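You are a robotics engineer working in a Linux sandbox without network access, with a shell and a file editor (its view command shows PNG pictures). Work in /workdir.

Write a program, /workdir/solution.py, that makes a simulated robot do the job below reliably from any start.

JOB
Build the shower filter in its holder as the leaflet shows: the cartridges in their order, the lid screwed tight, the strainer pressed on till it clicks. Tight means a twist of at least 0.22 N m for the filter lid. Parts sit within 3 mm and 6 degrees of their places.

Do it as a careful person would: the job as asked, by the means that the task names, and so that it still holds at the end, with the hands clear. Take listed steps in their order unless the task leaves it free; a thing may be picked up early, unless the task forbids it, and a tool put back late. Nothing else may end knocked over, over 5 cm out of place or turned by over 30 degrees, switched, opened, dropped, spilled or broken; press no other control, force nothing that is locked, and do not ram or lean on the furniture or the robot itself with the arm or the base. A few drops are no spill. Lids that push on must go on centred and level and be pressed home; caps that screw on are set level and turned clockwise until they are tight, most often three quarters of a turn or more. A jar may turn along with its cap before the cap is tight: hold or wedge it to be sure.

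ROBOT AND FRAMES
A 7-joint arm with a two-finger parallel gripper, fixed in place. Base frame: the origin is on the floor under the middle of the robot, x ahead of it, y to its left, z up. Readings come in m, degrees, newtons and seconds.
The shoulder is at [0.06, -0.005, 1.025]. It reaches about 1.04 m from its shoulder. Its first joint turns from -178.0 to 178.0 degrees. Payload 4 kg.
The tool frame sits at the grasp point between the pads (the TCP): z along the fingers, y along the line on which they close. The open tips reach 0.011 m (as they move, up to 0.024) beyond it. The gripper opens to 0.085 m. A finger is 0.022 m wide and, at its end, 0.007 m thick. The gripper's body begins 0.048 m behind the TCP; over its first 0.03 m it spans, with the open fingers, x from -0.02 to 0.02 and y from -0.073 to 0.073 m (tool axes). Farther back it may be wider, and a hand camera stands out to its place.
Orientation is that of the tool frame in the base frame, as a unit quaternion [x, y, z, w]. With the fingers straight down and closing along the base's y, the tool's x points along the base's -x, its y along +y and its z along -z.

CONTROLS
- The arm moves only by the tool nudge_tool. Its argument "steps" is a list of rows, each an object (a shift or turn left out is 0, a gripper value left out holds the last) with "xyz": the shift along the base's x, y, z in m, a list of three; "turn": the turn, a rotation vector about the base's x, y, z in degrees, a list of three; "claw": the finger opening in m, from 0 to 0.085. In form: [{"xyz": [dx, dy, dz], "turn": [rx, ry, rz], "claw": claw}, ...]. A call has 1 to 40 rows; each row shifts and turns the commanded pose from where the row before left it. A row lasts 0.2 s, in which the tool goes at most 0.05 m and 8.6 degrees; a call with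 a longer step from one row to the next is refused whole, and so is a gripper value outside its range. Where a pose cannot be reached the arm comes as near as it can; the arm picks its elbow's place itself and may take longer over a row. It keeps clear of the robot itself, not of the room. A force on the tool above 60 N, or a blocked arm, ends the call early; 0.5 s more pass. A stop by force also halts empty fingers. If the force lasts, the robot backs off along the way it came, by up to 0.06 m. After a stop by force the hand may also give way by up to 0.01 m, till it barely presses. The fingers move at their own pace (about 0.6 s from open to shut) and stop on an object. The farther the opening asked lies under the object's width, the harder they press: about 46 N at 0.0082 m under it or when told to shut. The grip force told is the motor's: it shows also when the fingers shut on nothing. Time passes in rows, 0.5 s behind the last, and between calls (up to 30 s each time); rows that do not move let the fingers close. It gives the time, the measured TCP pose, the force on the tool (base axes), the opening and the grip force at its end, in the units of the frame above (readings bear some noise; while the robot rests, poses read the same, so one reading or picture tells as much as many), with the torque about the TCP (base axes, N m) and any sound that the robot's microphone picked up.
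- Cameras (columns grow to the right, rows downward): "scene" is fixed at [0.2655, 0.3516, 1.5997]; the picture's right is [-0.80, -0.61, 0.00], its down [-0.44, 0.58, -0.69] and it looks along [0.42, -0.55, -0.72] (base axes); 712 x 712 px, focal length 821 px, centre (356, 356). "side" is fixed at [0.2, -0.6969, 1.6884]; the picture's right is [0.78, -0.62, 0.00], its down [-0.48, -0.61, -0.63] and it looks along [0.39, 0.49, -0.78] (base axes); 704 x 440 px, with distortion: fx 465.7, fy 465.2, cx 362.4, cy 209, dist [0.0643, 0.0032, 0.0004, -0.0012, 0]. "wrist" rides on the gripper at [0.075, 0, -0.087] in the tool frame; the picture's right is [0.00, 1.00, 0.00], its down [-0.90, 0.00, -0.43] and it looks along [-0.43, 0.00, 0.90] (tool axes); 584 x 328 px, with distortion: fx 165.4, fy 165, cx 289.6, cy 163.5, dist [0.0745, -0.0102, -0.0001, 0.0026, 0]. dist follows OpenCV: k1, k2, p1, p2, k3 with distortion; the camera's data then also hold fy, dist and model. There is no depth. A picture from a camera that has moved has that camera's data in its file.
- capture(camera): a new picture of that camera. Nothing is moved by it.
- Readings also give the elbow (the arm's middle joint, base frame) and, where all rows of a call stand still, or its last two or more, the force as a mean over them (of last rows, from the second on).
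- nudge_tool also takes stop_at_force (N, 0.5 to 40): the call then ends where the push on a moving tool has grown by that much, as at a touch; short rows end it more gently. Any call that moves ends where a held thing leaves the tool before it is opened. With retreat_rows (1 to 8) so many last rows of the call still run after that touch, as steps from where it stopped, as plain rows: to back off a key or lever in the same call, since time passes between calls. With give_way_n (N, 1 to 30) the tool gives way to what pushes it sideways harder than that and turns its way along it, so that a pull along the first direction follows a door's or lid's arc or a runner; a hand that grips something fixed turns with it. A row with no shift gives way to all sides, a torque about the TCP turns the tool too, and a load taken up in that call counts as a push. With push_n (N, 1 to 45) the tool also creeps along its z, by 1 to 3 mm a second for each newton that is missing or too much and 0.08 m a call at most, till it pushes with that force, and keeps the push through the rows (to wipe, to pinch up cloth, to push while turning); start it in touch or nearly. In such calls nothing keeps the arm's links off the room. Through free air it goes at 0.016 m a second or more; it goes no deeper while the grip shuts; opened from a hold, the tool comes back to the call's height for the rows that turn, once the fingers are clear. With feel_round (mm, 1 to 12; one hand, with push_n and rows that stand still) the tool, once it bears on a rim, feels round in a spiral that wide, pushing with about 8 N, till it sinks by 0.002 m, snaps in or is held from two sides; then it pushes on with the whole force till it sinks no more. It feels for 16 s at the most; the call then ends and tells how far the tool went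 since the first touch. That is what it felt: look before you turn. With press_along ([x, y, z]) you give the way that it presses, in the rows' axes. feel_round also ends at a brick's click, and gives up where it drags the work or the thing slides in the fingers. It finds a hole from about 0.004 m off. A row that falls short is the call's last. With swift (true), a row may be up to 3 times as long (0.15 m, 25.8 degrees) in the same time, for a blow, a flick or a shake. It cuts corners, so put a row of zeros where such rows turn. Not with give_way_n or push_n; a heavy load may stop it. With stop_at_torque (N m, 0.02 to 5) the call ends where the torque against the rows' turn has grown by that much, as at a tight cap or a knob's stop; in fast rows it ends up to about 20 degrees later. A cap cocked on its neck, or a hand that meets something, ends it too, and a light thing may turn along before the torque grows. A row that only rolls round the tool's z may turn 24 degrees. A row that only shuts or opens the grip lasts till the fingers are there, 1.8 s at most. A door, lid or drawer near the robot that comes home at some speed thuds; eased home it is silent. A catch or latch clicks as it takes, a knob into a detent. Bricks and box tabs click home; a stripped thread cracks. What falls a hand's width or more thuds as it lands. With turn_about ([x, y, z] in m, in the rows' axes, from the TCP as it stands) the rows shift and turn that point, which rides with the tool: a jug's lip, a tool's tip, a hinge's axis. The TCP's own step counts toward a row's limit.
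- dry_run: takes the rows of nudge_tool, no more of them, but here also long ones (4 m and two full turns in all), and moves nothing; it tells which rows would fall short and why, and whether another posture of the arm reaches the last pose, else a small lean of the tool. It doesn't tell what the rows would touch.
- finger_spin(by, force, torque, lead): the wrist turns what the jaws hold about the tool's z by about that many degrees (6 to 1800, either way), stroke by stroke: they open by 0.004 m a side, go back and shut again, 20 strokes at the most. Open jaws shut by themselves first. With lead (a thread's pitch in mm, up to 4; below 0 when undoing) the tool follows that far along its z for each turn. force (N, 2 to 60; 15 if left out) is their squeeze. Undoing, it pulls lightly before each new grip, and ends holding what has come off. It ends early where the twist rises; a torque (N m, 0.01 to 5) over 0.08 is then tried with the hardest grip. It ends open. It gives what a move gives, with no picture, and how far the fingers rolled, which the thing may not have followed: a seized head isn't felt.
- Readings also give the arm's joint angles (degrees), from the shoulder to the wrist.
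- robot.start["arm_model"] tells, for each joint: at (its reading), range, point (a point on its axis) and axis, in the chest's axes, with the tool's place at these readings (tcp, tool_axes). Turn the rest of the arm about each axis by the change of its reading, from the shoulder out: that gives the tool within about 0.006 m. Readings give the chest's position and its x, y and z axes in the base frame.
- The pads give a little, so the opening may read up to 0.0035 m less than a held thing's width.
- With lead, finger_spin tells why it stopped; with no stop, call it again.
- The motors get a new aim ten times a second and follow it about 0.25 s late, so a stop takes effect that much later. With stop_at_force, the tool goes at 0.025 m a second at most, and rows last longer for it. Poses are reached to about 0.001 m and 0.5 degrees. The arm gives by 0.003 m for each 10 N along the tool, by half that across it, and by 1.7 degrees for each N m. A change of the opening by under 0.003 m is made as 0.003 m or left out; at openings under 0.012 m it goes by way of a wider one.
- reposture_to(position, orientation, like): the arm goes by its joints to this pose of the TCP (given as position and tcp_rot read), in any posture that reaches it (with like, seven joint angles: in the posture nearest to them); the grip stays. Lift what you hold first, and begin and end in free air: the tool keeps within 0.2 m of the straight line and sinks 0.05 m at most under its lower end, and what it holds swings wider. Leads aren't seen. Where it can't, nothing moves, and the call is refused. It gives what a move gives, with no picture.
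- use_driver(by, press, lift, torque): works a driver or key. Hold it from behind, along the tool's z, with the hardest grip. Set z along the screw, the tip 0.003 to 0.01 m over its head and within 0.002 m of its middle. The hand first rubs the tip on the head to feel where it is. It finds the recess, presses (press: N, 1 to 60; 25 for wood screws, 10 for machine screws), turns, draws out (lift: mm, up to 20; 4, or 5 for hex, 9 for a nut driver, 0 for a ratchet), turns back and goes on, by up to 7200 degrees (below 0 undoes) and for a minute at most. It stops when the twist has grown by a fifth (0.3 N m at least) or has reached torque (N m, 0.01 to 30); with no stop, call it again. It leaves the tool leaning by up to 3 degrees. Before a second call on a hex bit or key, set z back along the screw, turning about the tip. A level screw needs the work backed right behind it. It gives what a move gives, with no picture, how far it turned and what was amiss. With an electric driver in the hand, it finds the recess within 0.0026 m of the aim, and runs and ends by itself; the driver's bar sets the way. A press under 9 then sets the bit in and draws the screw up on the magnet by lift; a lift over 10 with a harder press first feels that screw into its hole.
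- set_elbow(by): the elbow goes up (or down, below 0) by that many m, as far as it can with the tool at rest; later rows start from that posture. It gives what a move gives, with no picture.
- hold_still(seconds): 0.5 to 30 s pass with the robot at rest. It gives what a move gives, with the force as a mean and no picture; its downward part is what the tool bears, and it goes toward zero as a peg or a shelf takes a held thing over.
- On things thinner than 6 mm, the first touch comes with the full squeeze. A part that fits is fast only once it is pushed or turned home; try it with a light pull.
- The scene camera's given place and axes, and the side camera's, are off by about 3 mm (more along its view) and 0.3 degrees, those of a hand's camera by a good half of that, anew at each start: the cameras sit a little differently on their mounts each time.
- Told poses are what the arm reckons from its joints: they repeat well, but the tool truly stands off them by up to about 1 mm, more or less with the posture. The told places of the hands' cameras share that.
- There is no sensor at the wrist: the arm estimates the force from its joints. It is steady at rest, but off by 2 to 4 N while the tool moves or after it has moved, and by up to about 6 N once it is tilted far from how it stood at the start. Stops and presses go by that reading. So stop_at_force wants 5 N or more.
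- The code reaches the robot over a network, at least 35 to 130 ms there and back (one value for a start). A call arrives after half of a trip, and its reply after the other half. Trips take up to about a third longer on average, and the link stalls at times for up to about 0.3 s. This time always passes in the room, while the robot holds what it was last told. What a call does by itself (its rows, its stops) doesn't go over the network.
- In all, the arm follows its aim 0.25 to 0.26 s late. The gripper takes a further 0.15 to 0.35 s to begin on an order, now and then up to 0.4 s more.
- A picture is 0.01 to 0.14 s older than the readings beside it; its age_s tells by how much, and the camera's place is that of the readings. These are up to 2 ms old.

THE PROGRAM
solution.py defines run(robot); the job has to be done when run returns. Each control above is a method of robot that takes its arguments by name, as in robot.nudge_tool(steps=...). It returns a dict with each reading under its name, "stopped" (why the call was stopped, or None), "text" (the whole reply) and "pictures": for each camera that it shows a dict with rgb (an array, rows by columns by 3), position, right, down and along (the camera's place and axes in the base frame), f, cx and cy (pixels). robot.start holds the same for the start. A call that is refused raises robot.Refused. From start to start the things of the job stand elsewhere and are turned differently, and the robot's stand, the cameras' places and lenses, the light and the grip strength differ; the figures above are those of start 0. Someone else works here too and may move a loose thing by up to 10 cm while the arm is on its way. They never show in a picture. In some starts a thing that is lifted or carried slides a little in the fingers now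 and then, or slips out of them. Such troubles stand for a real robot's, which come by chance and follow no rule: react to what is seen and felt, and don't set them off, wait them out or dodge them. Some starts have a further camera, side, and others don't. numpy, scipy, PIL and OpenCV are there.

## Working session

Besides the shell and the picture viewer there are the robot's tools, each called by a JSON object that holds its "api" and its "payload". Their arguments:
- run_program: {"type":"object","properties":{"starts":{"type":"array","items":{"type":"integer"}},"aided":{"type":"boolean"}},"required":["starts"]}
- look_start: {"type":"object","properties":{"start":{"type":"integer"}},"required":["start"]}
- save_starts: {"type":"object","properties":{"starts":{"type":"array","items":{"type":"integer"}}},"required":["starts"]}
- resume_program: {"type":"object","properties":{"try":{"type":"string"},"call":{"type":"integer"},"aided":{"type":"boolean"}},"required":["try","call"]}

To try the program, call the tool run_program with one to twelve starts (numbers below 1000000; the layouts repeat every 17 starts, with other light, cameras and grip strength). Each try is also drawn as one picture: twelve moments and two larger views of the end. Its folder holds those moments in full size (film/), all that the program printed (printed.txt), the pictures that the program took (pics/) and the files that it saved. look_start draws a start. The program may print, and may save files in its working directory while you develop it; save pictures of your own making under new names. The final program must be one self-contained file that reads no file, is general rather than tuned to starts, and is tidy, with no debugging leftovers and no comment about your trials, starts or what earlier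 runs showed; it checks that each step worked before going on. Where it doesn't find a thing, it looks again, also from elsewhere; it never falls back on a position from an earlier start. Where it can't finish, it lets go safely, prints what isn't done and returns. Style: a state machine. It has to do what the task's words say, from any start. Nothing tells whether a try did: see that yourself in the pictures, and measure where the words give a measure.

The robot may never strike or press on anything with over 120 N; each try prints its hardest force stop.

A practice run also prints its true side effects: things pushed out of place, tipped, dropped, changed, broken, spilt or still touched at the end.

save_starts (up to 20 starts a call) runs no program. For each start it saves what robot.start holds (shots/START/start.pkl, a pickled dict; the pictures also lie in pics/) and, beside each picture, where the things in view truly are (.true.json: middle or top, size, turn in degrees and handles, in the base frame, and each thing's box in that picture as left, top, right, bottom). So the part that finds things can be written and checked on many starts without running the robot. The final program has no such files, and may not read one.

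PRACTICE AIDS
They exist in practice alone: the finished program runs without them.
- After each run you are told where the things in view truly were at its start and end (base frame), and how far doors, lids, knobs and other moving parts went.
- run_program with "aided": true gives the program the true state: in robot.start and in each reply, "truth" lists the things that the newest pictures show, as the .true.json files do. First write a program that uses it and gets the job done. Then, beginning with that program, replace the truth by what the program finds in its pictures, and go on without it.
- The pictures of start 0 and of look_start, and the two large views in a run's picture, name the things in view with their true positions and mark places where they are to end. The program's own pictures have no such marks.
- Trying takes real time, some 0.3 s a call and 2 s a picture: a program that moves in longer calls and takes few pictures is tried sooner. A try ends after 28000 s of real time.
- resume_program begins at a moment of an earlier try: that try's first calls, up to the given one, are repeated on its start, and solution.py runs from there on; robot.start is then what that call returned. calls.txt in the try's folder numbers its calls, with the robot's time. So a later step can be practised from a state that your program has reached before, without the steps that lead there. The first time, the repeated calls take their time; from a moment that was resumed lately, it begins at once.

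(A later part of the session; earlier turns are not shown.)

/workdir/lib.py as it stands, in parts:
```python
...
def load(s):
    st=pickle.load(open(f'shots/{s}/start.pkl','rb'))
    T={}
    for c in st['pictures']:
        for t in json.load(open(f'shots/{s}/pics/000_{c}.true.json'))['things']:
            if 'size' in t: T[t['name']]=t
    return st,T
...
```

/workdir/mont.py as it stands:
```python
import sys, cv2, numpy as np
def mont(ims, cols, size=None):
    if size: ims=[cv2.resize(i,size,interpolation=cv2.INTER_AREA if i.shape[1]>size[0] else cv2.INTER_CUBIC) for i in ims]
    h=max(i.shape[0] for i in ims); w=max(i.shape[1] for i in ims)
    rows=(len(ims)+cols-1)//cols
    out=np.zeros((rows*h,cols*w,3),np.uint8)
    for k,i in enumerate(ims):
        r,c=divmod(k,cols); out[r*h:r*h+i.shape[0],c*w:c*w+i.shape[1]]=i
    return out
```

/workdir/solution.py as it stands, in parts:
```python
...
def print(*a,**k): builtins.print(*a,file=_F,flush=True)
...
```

View /workdir/v/a.png

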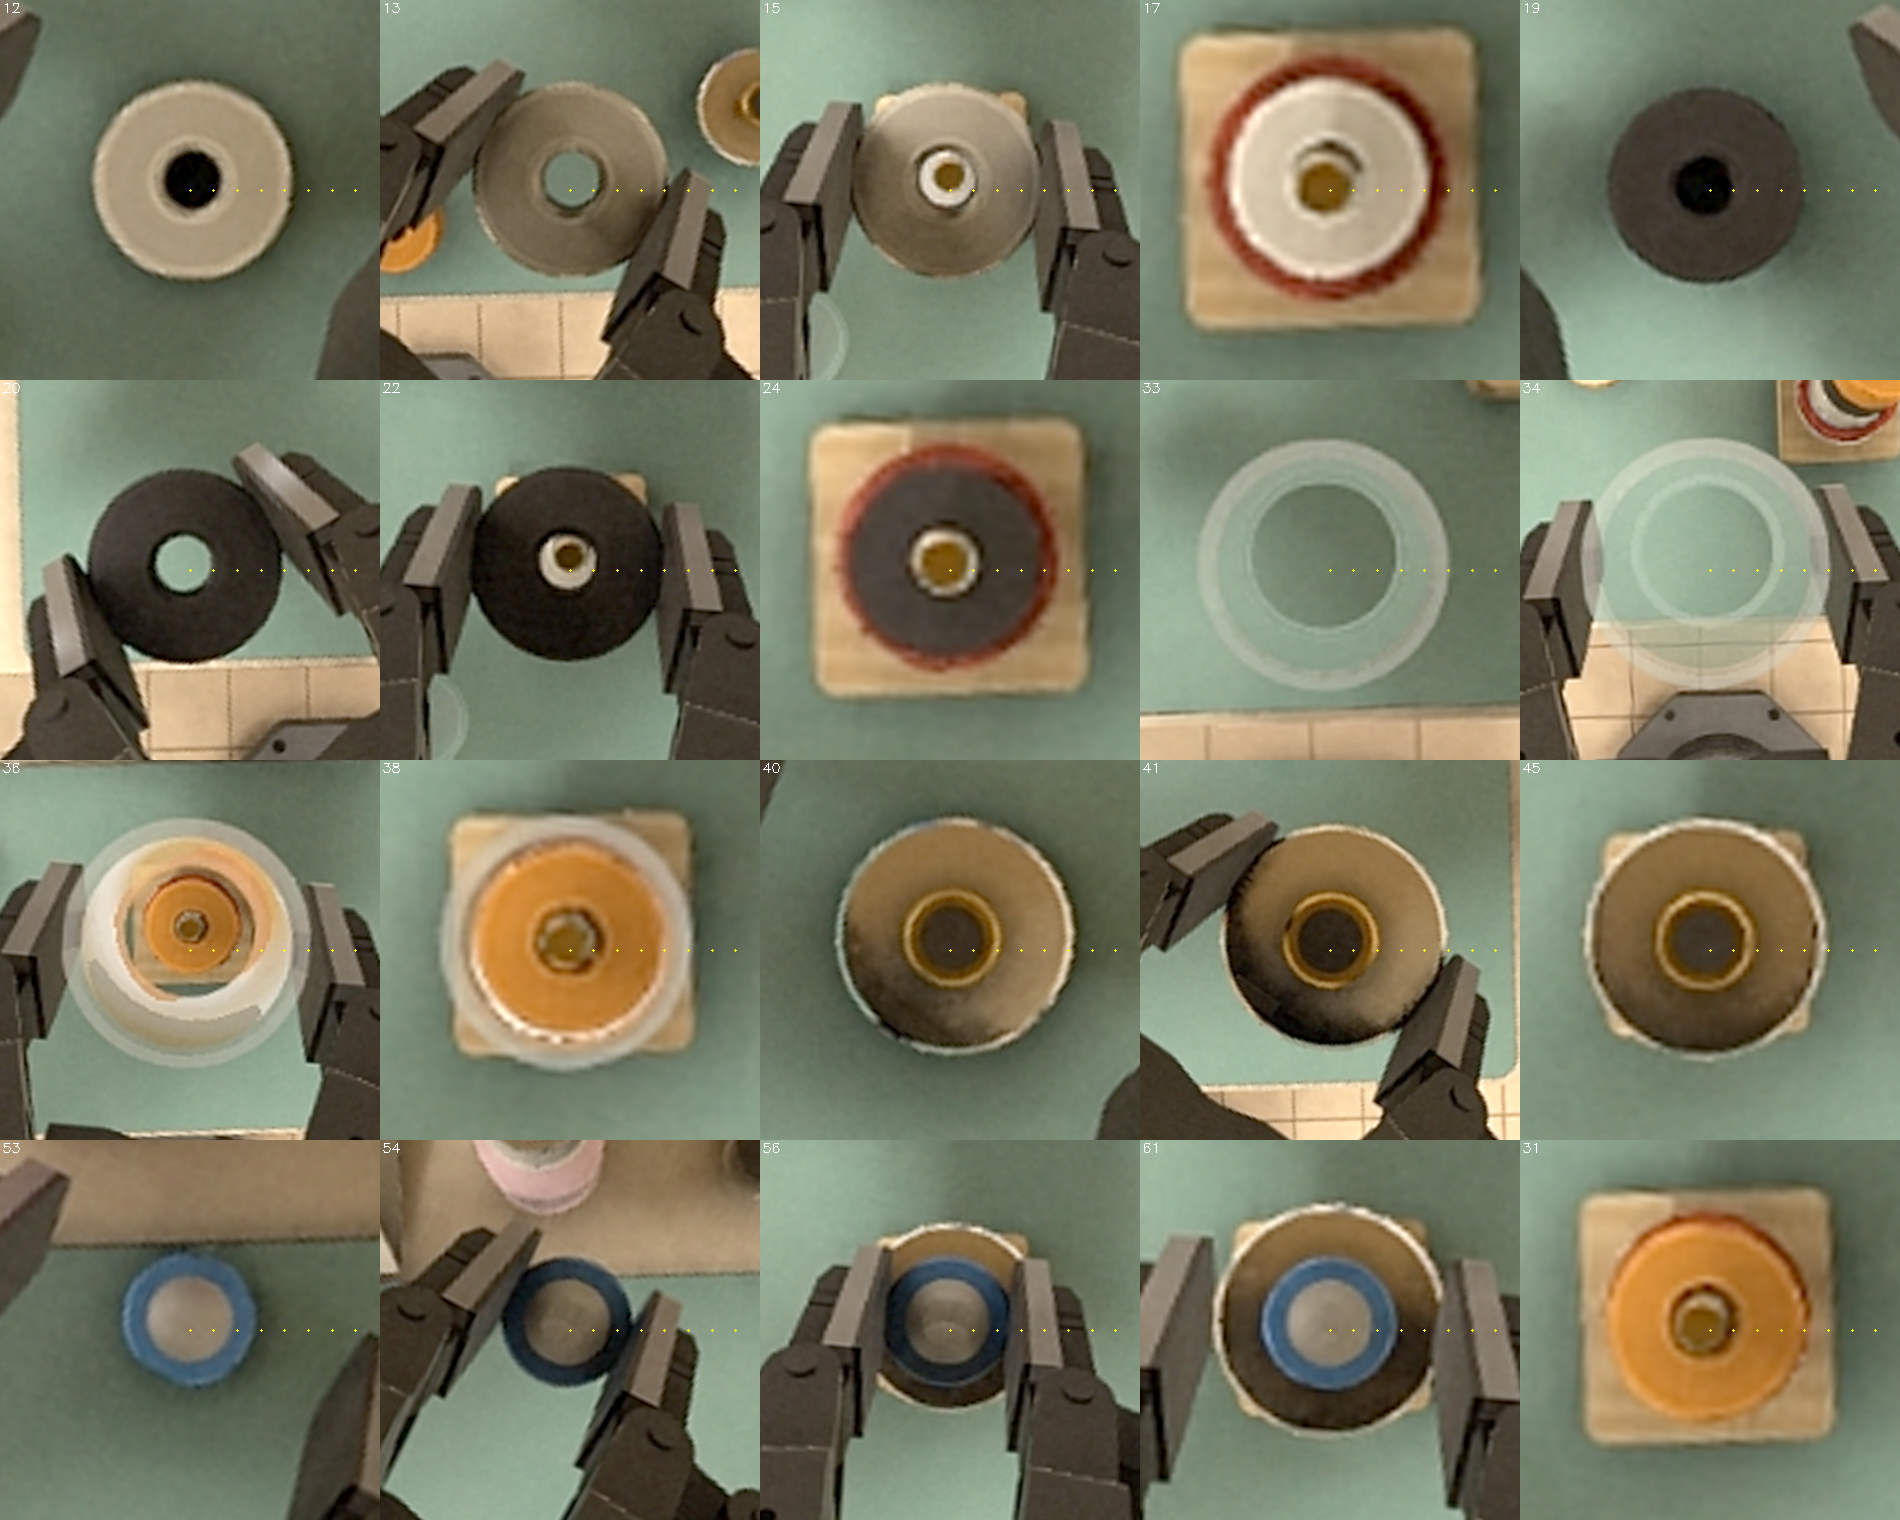

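```bash
cd /workdir && mkdir -p src && cat > src/a_head.py <<'E'
"""Builds the shower filter: seal, three cartridges, sleeve, lid and strainer.

The job is a state machine (class Build). Parts are found as circles in the
wrist camera's pictures. They are held with the hand leaning forward, which
keeps the palm clear of the foot's post and puts the camera right above them.
Lengths are in metres, angles in degrees, and positions in the base frame.
"""
from collections import Counter
from dataclasses import dataclass

import cv2
import numpy as np
from scipy.spatial.transform import Rotation

MAT_TOP = 0.808
MAT_SIZE = np.array([0.86, 0.236])
POST_TOP = MAT_TOP + 0.120
TRAVEL_Z = MAT_TOP + 0.205
SURVEY_Z = MAT_TOP + 0.230
LEAN = 35.0
UP = np.array([0.0, 0.0, 1.0])


def heading(angle):
    """Level unit vector(s) at an angle from the base's x."""
    return np.stack([np.cos(np.radians(angle)), np.sin(np.radians(angle))], -1)


def bearing(vector):
    return float(np.degrees(np.arctan2(vector[1], vector[0])))


def at(xy, z):
    """Level point(s) lifted to a height."""
    xy = np.asarray(xy, float)[..., :2]
    return np.concatenate([xy, np.full(xy.shape[:-1] + (1,), z)], -1)


def hand(yaw, lean=LEAN):
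    """Tool orientation: fingers leaning towards the yaw, camera on top."""
    return Rotation.from_euler("ZYX", [yaw, -lean, 180], degrees=True)


def tip_reach(opening):
    """How far the fingertips stand beyond the TCP at an opening."""
    return np.sqrt(0.0571 ** 2 - (opening / 2 - 0.0049) ** 2) - 0.032


def tcp_for(corner, yaw, opening, lean=LEAN):
    """TCP position that puts the middle of the pads' lowest corners there."""
    return corner - hand(yaw, lean).apply([-0.011, 0, tip_reach(opening)])


E
cat > src/c_arm.py <<'E'
class Kinematics:
    """The arm's joint model, used to choose comfortable postures."""

    def __init__(self, start):
        model = start["arm_model"]
        chest = np.array(start["chest axes"])
        origin = np.array(start["chest position"])
        self.zero = np.array(model["at"])
        self.limits = np.array(model["range"]).T
        self.points = np.array(model["point"]) @ chest + origin
        axes = np.array(model["axis"]) @ chest
        self.axes = axes / np.linalg.norm(axes, axis=1, keepdims=True)
        self.tcp = np.array(model["tcp"]) @ chest + origin
        self.tool = (np.array(model["tool_axes"]) @ chest).T

    def azimuth(self, position):
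        return bearing(np.asarray(position)[:2] - self.points[0, :2])

    def forward(self, joints):
        """TCP position, tool axes and Jacobian at these joint angles."""
        spins = Rotation.from_rotvec(self.axes * np.radians(joints - self.zero)[:, None])
        turn, shift, points, axes = np.eye(3), np.zeros(3), [], []
        for point, axis, spin in zip(self.points, self.axes, spins.as_matrix()):
            points.append(turn @ point + shift)
            axes.append(turn @ axis)
            shift = shift + turn @ (point - spin @ point)
            turn = turn @ spin
        tcp = turn @ self.tcp + shift
        return tcp, turn @ self.tool, np.hstack([np.cross(axes, tcp - points), axes]).T

    def posture(self, position, yaw, lean):
        """Elbow-up joint angles for a pose, or None if it is out of reach."""
        azimuth = self.azimuth(position)
        twist = yaw - azimuth
        joints = np.array([azimuth, 30, 0, 80, -np.clip(twist, -lean, lean), 60, twist])
        wanted = hand(yaw, lean).as_matrix()
        scale = np.array([1, 1, 1, 0.3, 0.3, 0.3])
        ease = np.diag([1, 1, 0.15, 1, 1, 1, 1])
        for _ in range(30):
            tcp, tool, jacobian = self.forward(joints)
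            error = scale * np.r_[position - tcp, Rotation.from_matrix(wanted @ tool.T).as_rotvec()]
            if np.linalg.norm(error) < 5e-4:
                return joints
            jacobian = scale[:, None] * jacobian
            damped = jacobian @ ease @ jacobian.T + 1e-4 * np.eye(6)
            step = np.degrees(ease @ jacobian.T @ np.linalg.solve(damped, error))
            joints = np.clip(joints + step * min(1, 20 / np.abs(step).max()), *self.limits)
        return None

    def comfort(self, position, yaw, lean):
        """Degrees to the nearest joint limit or straight wrist; None if out of reach."""
        joints = self.posture(position, yaw, lean)
        if joints is None:
            return None
        return min(np.abs(joints - self.limits).min(), joints[5])


class Arm:
    """Motions, in terms of TCP position, yaw and lean."""

    def __init__(self, robot):
        self.robot = robot
        self.reading = robot.start
        self.model = Kinematics(robot.start)
        self.yaw = self.lean = None

    @property
    def position(self):
        return np.array(self.reading["position"])

    @property
    def rotation(self):
        return Rotation.from_quat(self.reading["tcp_rot"])

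    @property
    def opening(self):
        return self.reading["gripper_width"]

    def nudge(self, rows, **options):
        """Runs the rows; tells whether the call was stopped."""
        for first in range(0, len(rows), 40):
            self.reading = self.robot.nudge_tool(steps=rows[first:first + 40], **options)
            if self.reading["stopped"]:
                return True
        return False

    def rows_to(self, position, yaw, lean, step):
        shift = position - self.position
        swing = np.hypot(yaw - self.yaw, lean - self.lean)
        count = int(np.ceil(max(1, np.linalg.norm(shift) / step, swing / 7)))
        slack = (self.rotation * hand(self.yaw, self.lean).inv()).as_rotvec()
        count += int(np.degrees(np.linalg.norm(slack)))
        path = [Rotation.from_rotvec(slack * rest) * hand(*angles) for *angles, rest in
                np.linspace([self.yaw, self.lean, 1], [yaw, lean, 0], count + 1)]
        return [{"xyz": (shift / count).tolist(),
                 "turn": (after * before.inv()).as_rotvec(degrees=True).tolist()}
                for before, after in zip(path, path[1:])]

    def move(self, position, yaw=None, lean=None, claw=None, step=0.04, **options):
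        """Goes straight to a pose; tells whether the call was stopped."""
        yaw = self.yaw if yaw is None else yaw
        lean = self.lean if lean is None else lean
        rows = self.rows_to(position, yaw, lean, step)
        if claw is not None:
            rows[0]["claw"] = float(claw)
        self.yaw, self.lean = yaw, lean
        return self.nudge(rows, **options)

    def is_at(self, position):
        twist = (self.rotation * hand(self.yaw, self.lean).inv()).magnitude()
        return np.linalg.norm(position - self.position) < 0.004 and np.degrees(twist) < 2

    def reposture(self, position, yaw, lean):
        joints = self.model.posture(position, yaw, lean)
        like = {} if joints is None else {"like": joints.tolist()}
        self.reading = self.robot.reposture_to(
            position=position.tolist(), orientation=hand(yaw, lean).as_quat().tolist(), **like)
        self.yaw, self.lean = yaw, lean

    def settle(self, position):
        """Trims away what a move leaves of its error."""
        for _ in range(3):
            if np.linalg.norm(position - self.position) > 0.0004:
                self.move(position)

    def grip(self, opening):
        self.nudge([{"claw": float(opening)}])


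E
cat > src/b_vis.py <<'E'
class View:
    """A picture as tones: log red/green, log blue/green and log brightness,
    each measured against the mat, which cancels the light and colour cast."""

    def __init__(self, picture, correction=0.0):
        self.picture = picture
        self.origin = np.asarray(picture["position"], float) + correction
        self.axes = np.array([picture[key] for key in ("right", "down", "along")])
        logs = np.log(cv2.GaussianBlur(np.float32(picture["rgb"]), (0, 0), 0.6) + 6)
        red, green, blue = cv2.split(logs)
        tones = np.dstack([red - green, blue - green, logs.mean(2)])
        greenish = (2 * green - red - blue > 0.22) & (red < green) & (tones[..., 2] > 3.5)
        self.tones = tones - (np.median(tones[greenish], 0) if greenish.any() else 0)

    def sample(self, points):
        """Tones at a grid of base-frame points; NaN outside the picture."""
        picture = self.picture
        local = (points - self.origin) @ self.axes.T
        depth = np.maximum(local[..., 2], 1e-3)
        x, y = local[..., 0] / depth, local[..., 1] / depth
        k1, k2, p1, p2, k3 = picture.get("dist", np.zeros(5))
        r2 = np.minimum(x * x + y * y, 5)
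        gain = 1 + r2 * (k1 + r2 * (k2 + r2 * k3))
        x, y = (x * gain + 2 * p1 * x * y + p2 * (r2 + 2 * x * x),
                y * gain + 2 * p2 * x * y + p1 * (r2 + 2 * y * y))
        columns = picture["cx"] + picture["f"] * x
        rows = picture["cy"] + picture.get("fy", picture["f"]) * y
        return cv2.remap(self.tones, np.float32(columns), np.float32(rows),
                         cv2.INTER_LINEAR, borderValue=(np.nan,) * 3)

    def pixel_size(self, z):
        return (self.origin[2] - z) / self.picture["f"]


def level_grid(centre, half, step):
    half = np.broadcast_to(half, 2)
    ticks = [c + np.arange(-h, h + step, step) for c, h in zip(centre, half)]
    return np.dstack(np.meshgrid(*ticks, indexing="ij"))


@dataclass
class Mat:
    """The work mat; its yaw points away from the robot."""
    centre: np.ndarray
    yaw: float

    def place(self, right, ahead):
        return self.centre + heading(self.yaw - 90) * right + heading(self.yaw) * ahead

    def local(self, points):
        """How far right and ahead of the middle these points lie."""
        return (points[..., :2] - self.centre) @ heading([self.yaw - 90, self.yaw]).T


def find_mat(views):
    """The largest green patch at mat height, if it has the mat's size."""
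    grid = level_grid([0.6, 0.0], [0.5, 1.0], 0.003)
    for view in views:
        tones = cv2.blur(view.sample(at(grid, MAT_TOP)), (2, 2))
        green = np.uint8((np.abs(tones) < [0.14, 0.14, 0.8]).all(2))
        green = cv2.morphologyEx(green, cv2.MORPH_OPEN, np.ones((5, 5)))
        count, labels, stats, _ = cv2.connectedComponentsWithStats(green)
        if count < 2:
            continue
        patch = grid[labels == 1 + np.argmax(stats[1:, cv2.CC_STAT_AREA])]
        centre, size, angle = cv2.minAreaRect(np.float32(patch))
        if np.abs(sorted(size, reverse=True) - MAT_SIZE).max() < 0.02:
            across = angle + (90 if size[0] > size[1] else 0)
            return Mat(np.array(centre), (across + 90) % 180 - 90)
    return None


E
cat > dev.py <<'E'


# ---- development wrapper
import pickle as _pk, sys as _sys, traceback as _tb
_F=open('out.txt','w')
_SKIP=('t','position','tcp_rot','force','ft_torque','gripper_width','gripper_force','stopped','text','pictures','truth','joint angles','elbow','chest position','chest axes','arm_model','mean force')
def dbg(*a): 
    import builtins; builtins.print(*a,file=_F,flush=True)
class _Spy:
    def __init__(s,r):
        s._r=r; s.start=r.start; s.Refused=r.Refused; s.T={}; s.log=[]; s.last=r.start; s.n=0; s._truth(r.start)
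    def _truth(s,o):
        tr=o.get('truth') or []
        if isinstance(tr,dict): tr=tr.get('things',tr)
        s.seen=[t['name'] for t in tr]
        for t in tr: s.T[t['name']]=t
    def __getattr__(s,n):
        def f(**k):
            s.n+=1
            try: o=getattr(s._r,n)(**k)
            except s.Refused as e: dbg(' ',s.n,n,'REFUSED',e); raise
            s._truth(o)
            fr=_sys._getframe(1); who=[]
            while fr and fr.f_code.co_name not in ('run',): who.append(fr.f_code.co_name); fr=fr.f_back
            who='/'.join(reversed([w for w in who if w!='nudge']))
            if n=='capture':
                p=dict(o['pictures'][k['camera']]); p.update(tcp=s.last['position'],q=s.last['tcp_rot'],w=s.last['gripper_width'],truth=dict(s.T),seen=s.seen,cam=k['camera'])
                dbg(' ',s.n,who,'PIC',len(s.log),k['camera']); s.log.append((who,p))
            elif 'position' in o and n!='dry_run':
                s.last=o
                dbg(' ',s.n,who,'t',o['t'],o['position'],'F',o['force'],'M',o['ft_torque'],'w',o['gripper_width'],o['gripper_force'],'J',[int(x) for x in o['joint angles']],(o['stopped'] or '')[:90],*[f'{q}={o[q]}' for q in o if q not in _SKIP and not q.startswith(('joints allow','stopped'))])
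                if n=='finger_spin' or 'feel_round' in k: dbg('    TEXT',o['text'].replace('\n',' | '))
            else: dbg(' ',s.n,who,n,{q:o[q] for q in o if q not in ('truth','pictures')})
            return o
        return f
_run=run
def run(robot):
    global SPY
    SPY=_Spy(robot)
    try: _run(SPY)
    except Exception: dbg(_tb.format_exc()); raise
    finally: _pk.dump(SPY.log,open('log.pkl','wb'))
E
cat > collect.py <<'E'
def run(robot):
    arm=Arm(robot); T=robot.T
    mat=find_mat([View(robot.start['pictures'][c]) for c in ('scene','side','wrist') if c in robot.start['pictures']])
    look=lambda c='wrist': robot.capture(camera=c)
    arm.reposture(at(mat.place(0,-.10),SURVEY_Z),mat.yaw,LEAN); look()
    for u in (-.28,.28): arm.move(at(mat.place(u,-.10),SURVEY_Z)); look()
    def pick(c,z):
        az=arm.model.azimuth(c)
        best=max((min(arm.model.comfort(at(c,z),y,35) or -99,25)-abs(y-mat.yaw)*.05,y) for y in range(-90,91,15)); dbg(best); return best[1]
    f=np.array(T['filter foot']['centre']); az=arm.model.azimuth(f)
    for y in (-70,0,70): arm.move(tcp_for(at(f,.945),az+y,.06),az+y); look()
    for n in ['red seal','white filter cartridge','black filter cartridge','orange filter cartridge','clear sleeve','filter lid','blue strainer']:
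        c=np.array(T[n]['centre']); y=pick(c,.84)
        arm.move(at(arm.position,TRAVEL_Z)); g=tcp_for(at(c,T[n]['foot_top_z'][1]+.04),y,.05)
        arm.move(at(g,TRAVEL_Z),y); look()
        if n=='red seal': 
            robot.dry_run(steps=arm.rows_to(g,y,35,.04)); robot.dry_run(steps=arm.rows_to(g+[.6,0,0],y,35,.1))
        arm.move(g,stop_at_force=10); look()
E
cat src/a_head.py src/b_vis.py src/c_arm.py > m.py; cat m.py collect.py dev.py > solution.py
python -c "
from lib import *
from m import *
import kin
print((hand(30,35)*kin.hand(30,35).inv()).magnitude(), tip_reach(.085),tip_reach(0.003))
for s in range(17):
    st,T=load(s); b=T.get('filter work board',{'centre':[0,0,0],'yaw':-90})
    r=[]
    for c in ('scene','side','wrist'):
        m=find_mat([View(st['pictures'][c])]); r.append(None if m is None else (np.round((m.centre-b['centre'][:2])*1000).tolist(),round(m.yaw-90-b['yaw'],1)))
    print(s,r)
"
```

```text
1.415262216750919e-16 0.010972665730671162 0.024998684195339106
0 [None, None, None]
1 [None, None, None]
2 [None, None, None]
3 [None, None, None]
4 [None, ([-0.0, 1.0], 0.5), None]
5 [None, None, None]
6 [None, None, None]
7 [None, None, None]
8 [None, None, None]
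9 [None, None, None]
10 [None, None, None]
11 [None, None, None]
12 [None, None, None]
13 [None, None, None]
14 [None, ([7.0, 6.0], 0.2), None]
15 [None, None, None]
16 [None, None, None]
```

```bash
cd /workdir && python -c "
from lib import *
from m import *
ims=[]
for s in range(10):
    st,T=load(s); view=View(st['pictures']['scene'])
    grid = level_grid([0.6, 0.0], [0.5, 1.0], 0.003)
    tones = view.sample(at(grid, MAT_TOP))
    green = np.uint8((np.abs(tones) < [0.14, 0.14, 0.8]).all(2))
    ims.append(np.dstack([green*255]*3)[60:270])
cv2.imwrite('v/a.png',mont(ims,2))
"
```

```text
(no output)
```

View /workdir/v/a.png

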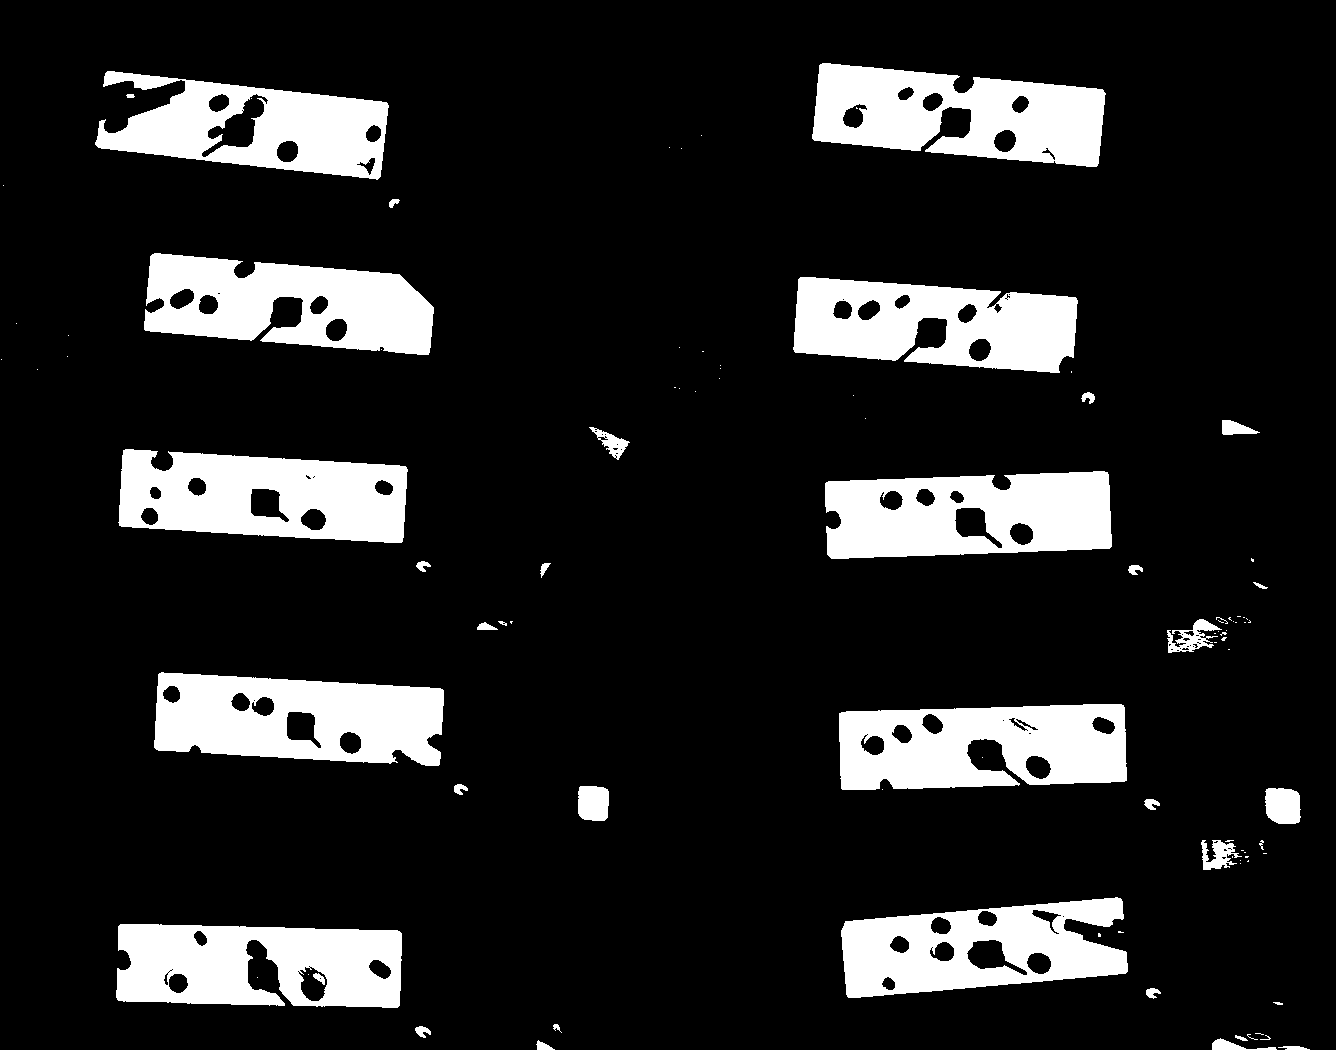

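```bash
cd /workdir && python - <<'E'
s=open('src/b_vis.py').read()
i=s.index('def find_mat')
s=s[:i]+'''def find_mat(views):
    """The largest green patch at mat height, once it has the mat's size."""
    grid = level_grid([0.6, 0.0], [0.5, 1.0], 0.003)
    green = np.zeros(grid.shape[:2], np.uint8)
    for view in views:
        seen = np.uint8((np.abs(view.sample(at(grid, MAT_TOP))) < [0.14, 0.14, 0.8]).all(2))
        green |= cv2.morphologyEx(seen, cv2.MORPH_OPEN, np.ones((4, 4)))
        joined = cv2.morphologyEx(green, cv2.MORPH_CLOSE, np.ones((13, 13)))
        count, labels, stats, _ = cv2.connectedComponentsWithStats(joined)
        if count < 2:
            continue
        patch = grid[labels == 1 + np.argmax(stats[1:, cv2.CC_STAT_AREA])]
        centre, size, angle = cv2.minAreaRect(np.int32(np.round(patch * 1000)))
        if np.abs(np.sort(size)[::-1] / 1000 - MAT_SIZE).max() < 0.025:
            across = angle + (90 if size[0] > size[1] else 0)
            return Mat(np.array(centre) / 1000, (across + 90) % 180 - 90)
    return None


'''
s=s.replace("np.ones((4, 4))","np.ones((5, 5))")
open('src/b_vis.py','w').write(s)
E
cat src/a_head.py src/b_vis.py src/c_arm.py > m.py; cat m.py collect.py dev.py > solution.py
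python -c "
from lib import *
from m import *
for s in range(17):
    st,T=load(s); b=T.get('filter work board',{'centre':[0,0,0],'yaw':-90})
    r=[]
    for c in ('scene','side','wrist'):
        m=find_mat([View(st['pictures'][c])]); r.append(None if m is None else (np.round((m.centre-b['centre'][:2])*1000).tolist(),round(m.yaw-90-b['yaw'],1)))
    print(s,r)
"
```

```text
0 [([1.0, -2.0], -0.4), ([-5.0, -5.0], -0.2), ([-0.0, -2.0], -0.3)]
1 [([8.0, -5.0], 0.6), ([2.0, -4.0], 0.4), ([-1.0, 1.0], 0.1)]
2 [([2.0, -5.0], 0.1), ([-1.0, -1.0], -0.3), ([-3.0, -2.0], -0.2)]
3 [([624.0, -199.0], -4.4), ([635.0, -213.0], -4.1), None]
4 [([-2.0, 2.0], 0.6), ([-2.0, -0.0], 0.5), ([-0.0, 3.0], 0.3)]
5 [([-1.0, 7.0], 0.1), ([0.0, 2.0], -0.0), ([-2.0, 3.0], 0.2)]
6 [([547.0, -104.0], -3.3), ([551.0, -106.0], -3.4), ([545.0, -102.0], -3.3)]
7 [([2.0, -1.0], 0.7), ([3.0, 6.0], 0.5), ([-2.0, -3.0], 0.5)]
8 [([-12.0, -3.0], 0.7), ([-3.0, -1.0], 0.5), ([-2.0, 1.0], 0.7)]
9 [([-9.0, -4.0], -0.0), ([3.0, -1.0], -0.3), ([-6.0, -1.0], -0.2)]
10 [([9.0, -2.0], 0.4), ([4.0, 1.0], 0.1), ([-1.0, -4.0], 0.4)]
11 [([-3.0, -1.0], 0.1), ([3.0, -1.0], -0.0), ([-0.0, 1.0], -0.1)]
12 [([5.0, -2.0], 0.3), ([0.0, -1.0], 0.2), ([3.0, 3.0], 0.1)]
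13 [([-2.0, -4.0], -0.4), None, ([-1.0, 3.0], -0.2)]
14 [([8.0, -7.0], 0.5), ([5.0, 5.0], 0.3), ([-3.0, 3.0], 0.5)]
15 [([1.0, -5.0], 0.0), ([-1.0, 1.0], 0.2), ([-4.0, -0.0], 0.3)]
16 [([-3.0, -8.0], 0.0), None, ([-3.0, -2.0], -0.3)]
```

{"api": "run_program", "payload": {"starts": [17,19], "aided": true}}

```text
start 17: the program ran to its end; ended at 92 s after 49 calls; force stops 0; side effects: none; picture: runs/016_start17/film.png
truly, at the start (base frame, m): red seal middle [0.725, -0.13, 0.819], turned -97.0 degrees; white filter cartridge middle [0.581, -0.333, 0.818], turned 26.0 degrees; black filter cartridge middle [0.673, 0.123, 0.818], turned -164.0 degrees; orange filter cartridge middle [0.642, -0.636, 0.818], turned 112.0 degrees; clear sleeve middle [0.748, 0.105, 0.844], turned -113.0 degrees; filter lid middle [0.593, -0.223, 0.825], turned 74.0 degrees; blue strainer middle [0.669, -0.346, 0.816], turned 79.0 degrees
truly, at the end (base frame, m): red seal middle [0.725, -0.13, 0.819], turned -97.0 degrees; white filter cartridge middle [0.581, -0.333, 0.818], turned 26.0 degrees; black filter cartridge middle [0.673, 0.123, 0.818], turned -164.0 degrees; orange filter cartridge middle [0.642, -0.636, 0.818], turned 112.0 degrees; clear sleeve middle [0.748, 0.105, 0.844], turned -113.0 degrees; filter lid middle [0.593, -0.223, 0.825], turned 74.0 degrees; blue strainer middle [0.669, -0.346, 0.816], turned 79.0 degrees; filter foot middle [0.668, -0.275, 0.868], turned -96.0 degrees; filter work board middle [0.653, -0.273, 0.812], turned -96.0 degrees; filter leaflet middle [0.87, -0.298, 0.933], turned -96.0 degrees; nail care drawer middle [0.749, -0.384, 0.659], slid to 0.0 (shut 0.0, open 0.425); dabber dish middle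 [0.796, -0.576, 0.89], slid to -0.0 (shut 0.0, open 0.004); polish remover dabber middle [0.796, -0.576, 0.841], turned -96.0 degrees; wax warmer dial middle [0.947, -0.452, 0.841], turned to 0.0 degrees (shut 0.0, open 140.0); roller set switch middle [0.981, -0.245, 0.821], turned to -11.0 degrees (shut -11.0, open 11.0); gel pot lid middle [0.784, -0.685, 0.827], turned -96.0 degrees
truly, parts that move: dabber dish slides from 0 (shut) to 4 (open) mm: -0 at the start, -0 to -0 on the way, -0 at the end; nail care drawer slides from 0 (shut) to 425 (open) mm: 0 at the start, 0 to 0 on the way, 0 at the end; roller set switch turns from -11 (shut) to 11 (open) degrees: -11 at the start, -11 to -11 on the way, -11 at the end; wax warmer dial turns from 0 (shut) to 140 (open) degrees: 0 at the start, 0 to 0 on the way, 0 at the end; roller set lid turns from 0 (shut) to 92 (open) degrees: -0 at the start, -0 to -0 on the way, -0 at the end; makeup drawer slides from 0 (shut) to 425 (open) mm: 0 at the start, 0 to 0 on the way, 0 at the end; sanitizer start button slides from 0 (shut) to 2 (open) mm: -0 at the start, -0 to -0 on the way, -0 at the end; wax warmer lid turns from 0 (shut) to 100 (open) degrees: -0 at the start, -0 to -0 on the way, -0 at the end

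start 19: the program ran to its end; ended at 96 s after 49 calls; force stops 0; side effects: none; picture: runs/016_start19/film.png
truly, at the start (base frame, m): red seal middle [0.628, 0.018, 0.819], turned -95.0 degrees; white filter cartridge middle [0.448, -0.251, 0.818], turned 9.0 degrees; black filter cartridge middle [0.555, -0.032, 0.818], turned 116.0 degrees; orange filter cartridge middle [0.534, -0.434, 0.818], turned 97.0 degrees; clear sleeve middle [0.672, 0.17, 0.844], turned 146.0 degrees; filter lid middle [0.547, -0.349, 0.825], turned 159.0 degrees; blue strainer middle [0.555, -0.516, 0.816], turned 53.0 degrees; filter foot middle [0.575, -0.127, 0.868], turned -95.0 degrees; spare toothbrush head middle [0.749, 0.128, 0.838], turned -95.0 degrees; spare toothbrush head middle [0.752, 0.158, 0.838], turned -95.0 degrees; filter work board middle [0.56, -0.126, 0.812], turned -95.0 degrees; tweezers middle [0.769, 0.232, 0.803], turned -15.0 degrees
truly, at the end (base frame, m): red seal middle [0.628, 0.018, 0.819], turned -95.0 degrees; white filter cartridge middle [0.448, -0.251, 0.818], turned 9.0 degrees; black filter cartridge middle [0.555, -0.032, 0.818], turned 116.0 degrees; orange filter cartridge middle [0.534, -0.434, 0.818], turned 97.0 degrees; clear sleeve middle [0.672, 0.17, 0.844], turned 146.0 degrees; filter lid middle [0.547, -0.349, 0.825], turned 159.0 degrees; blue strainer middle [0.555, -0.516, 0.816], turned 53.0 degrees; gel pot lid middle [0.7, -0.535, 0.827], turned -95.0 degrees; gel polish pot middle [0.7, -0.535, 0.811], turned -95.0 degrees; first false fingernail middle [0.694, -0.603, 0.82], turned -95.0 degrees; dabber dish middle [0.71, -0.426, 0.89], slid to -0.0 (shut 0.0, open 0.004); second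 false fingernail middle [0.693, -0.619, 0.82], turned -95.0 degrees; polish remover dabber middle [0.71, -0.426, 0.841], turned -95.0 degrees; third false fingernail middle [0.691, -0.635, 0.82], turned -95.0 degrees; press-on nail stand middle [0.691, -0.635, 0.809], turned -95.0 degrees; fourth false fingernail middle [0.69, -0.651, 0.82], turned -95.0 degrees
truly, parts that move: dabber dish slides from 0 (shut) to 4 (open) mm: -0 at the start, -0 to -0 on the way, -0 at the end; nail care drawer slides from 0 (shut) to 425 (open) mm: 0 at the start, 0 to 0 on the way, 0 at the end; wax warmer dial turns from 0 (shut) to 140 (open) degrees: 0 at the start, 0 to 0 on the way, 0 at the end; sanitizer start button slides from 0 (shut) to 2 (open) mm: -0 at the start, -0 to -0 on the way, -0 at the end; makeup drawer slides from 0 (shut) to 425 (open) mm: 0 at the start, 0 to 0 on the way, 0 at the end
```

```bash
cd /workdir; grep -E "dry_run" runs/016_start19/out.txt | cut -c1-1200; grep -E " J " runs/016_start19/out.txt | sed -e 's/F \[.*J/J/' | cut -c1-120; python -c "
from lib import *
L=pickle.load(open('runs/016_start19/log.pkl','rb'))
cv2.imwrite('v/a.png',mont([p['rgb'][...,::-1] for t,p in L[:9]],3))
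"
```

```text
  16  dry_run {'stopped': None, 'text': 'every row is in reach', 'every row is in reach': ''}
  17  dry_run {'stopped': None, 'text': 'would fall short: row 4, 5, 6, 7 (row 4: joint 4 at its end (1 is at the shoulder); short by 0.086 m and 0.0 degrees; no clear posture reaches the last pose from here)', 'would fall short': 'row 4, 5, 6, 7 (row 4: joint 4 at its end (1 is at the shoulder); short by 0.086 m and 0.0 degrees; no clear posture reaches the last pose from here)'}
  1 reposture t 6.0 [0.4591, -0.1193, 1.038] J [-27, -4, -1, 123, -23, 29, 37] 
  3 move t 8.7 [0.4853, 0.1607, 1.0387] J [-8, 7, -48, 113, 45, 43, -72] 
  5 move t 13.1 [0.4352, -0.4007, 1.038] J [-49, 20, 18, 93, -45, 57, 83] 
  7 move t 16.5 [0.5749, -0.1232, 0.9669] J [46, 59, 88, 89, -34, 63, -48] 
  9 move t 19.2 [0.5723, -0.1269, 0.9671] J [13, 17, 34, 116, -41, 17, 39] 
  11 move t 21.9 [0.5741, -0.1293, 0.9671] J [-35, 32, -3, 87, -37, 64, 107] 
  13 move t 22.9 [0.5743, -0.1296, 1.0138] J [-35, 29, -2, 83, -35, 70, 102] 
  14 move t 26.7 [0.6255, 0.0213, 1.0119] J [60, 41, 74, 92, -20, 46, -35] 
  18 move t 32.5 [0.6258, 0.0198, 0.8857] J [55, 49, 62, 101, -27, 30, -35] 
  20 move t 34.0 [0.6255, 0.0197, 1.0133] J [60, 41, 73, 92, -20, 47, -35] 
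  21 move t 38.3 [0.4463, -0.2526, 1.0131] J [-45, 19, 14, 100, -43, 67, 109] 
  23 move t 43.8 [0.4439, -0.2522, 0.8912] J [-49, 30, 9, 110, -53, 52, 126] 
  25 move t 46.0 [0.4444, -0.2528, 1.0138] J [-46, 19, 12, 100, -43, 66, 108] 
  26 move t 50.1 [0.5517, -0.0301, 1.0123] J [50, 18, 45, 107, 23, 39, -68] 
  28 move t 55.5 [0.5526, -0.0293, 0.8912] J [45, 32, 43, 117, 20, 17, -74] 
  30 move t 57.0 [0.5517, -0.0293, 1.0144] J [50, 18, 45, 107, 23, 40, -68] 
  31 move t 61.1 [0.5325, -0.4335, 1.0137] J [-72, 36, -30, 76, -11, 48, 57] 
  33 move t 67.3 [0.5304, -0.4339, 0.8912] J [-74, 45, -31, 86, -11, 31, 64] 
  35 move t 68.7 [0.5299, -0.4341, 1.0136] J [-73, 36, -30, 76, -12, 48, 58] 
  36 move t 72.7 [0.669, 0.1721, 1.0132] J [36, 33, 11, 77, 29, 53, -72] 
  38 move t 76.0 [0.6693, 0.1715, 0.9443] J [37, 37, 13, 83, 31, 44, -77] 
  40 move t 77.8 [0.6695, 0.1716, 1.013] J [36, 33, 11, 78, 28, 52, -71] 
  41 move t 81.4 [0.5437, -0.3497, 1.0135] J [-68, 29, -30, 89, -14, 40, 53] 
  43 move t 87.1 [0.5437, -0.3484, 0.9054] J [-69, 38, -32, 98, -14, 23, 59] 
  45 move t 88.3 [0.5433, -0.3487, 1.0144] J [-69, 29, -31, 89, -14, 39, 54] 
  46 move t 89.9 [0.5523, -0.5157, 1.0123] J [-69, 47, -26, 55, -10, 59, 58] 
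  48 move t 95.5 [0.5517, -0.5167, 0.8882] J [-71, 54, -27, 66, -10, 43, 64] 
```

View /workdir/v/a.png

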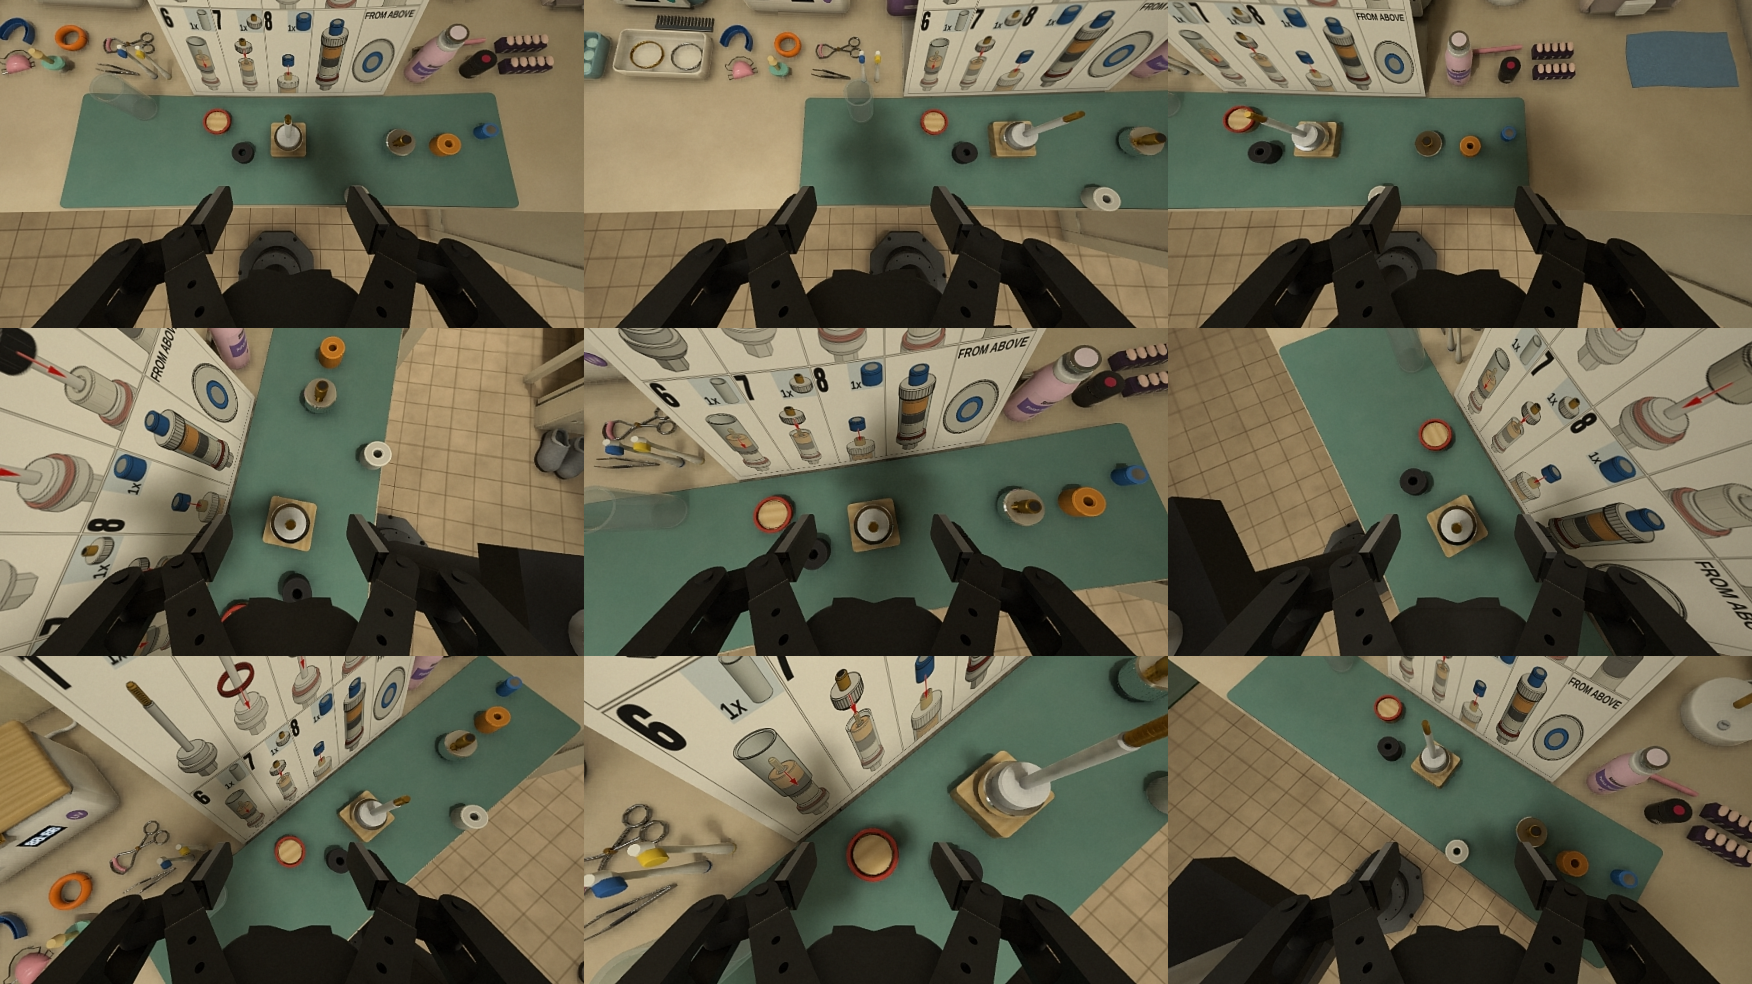

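```bash
cd /workdir && sed -i 's/-\.10)/-.14)/g' collect.py && cat m.py collect.py dev.py > solution.py
```

```text
(no output)
```

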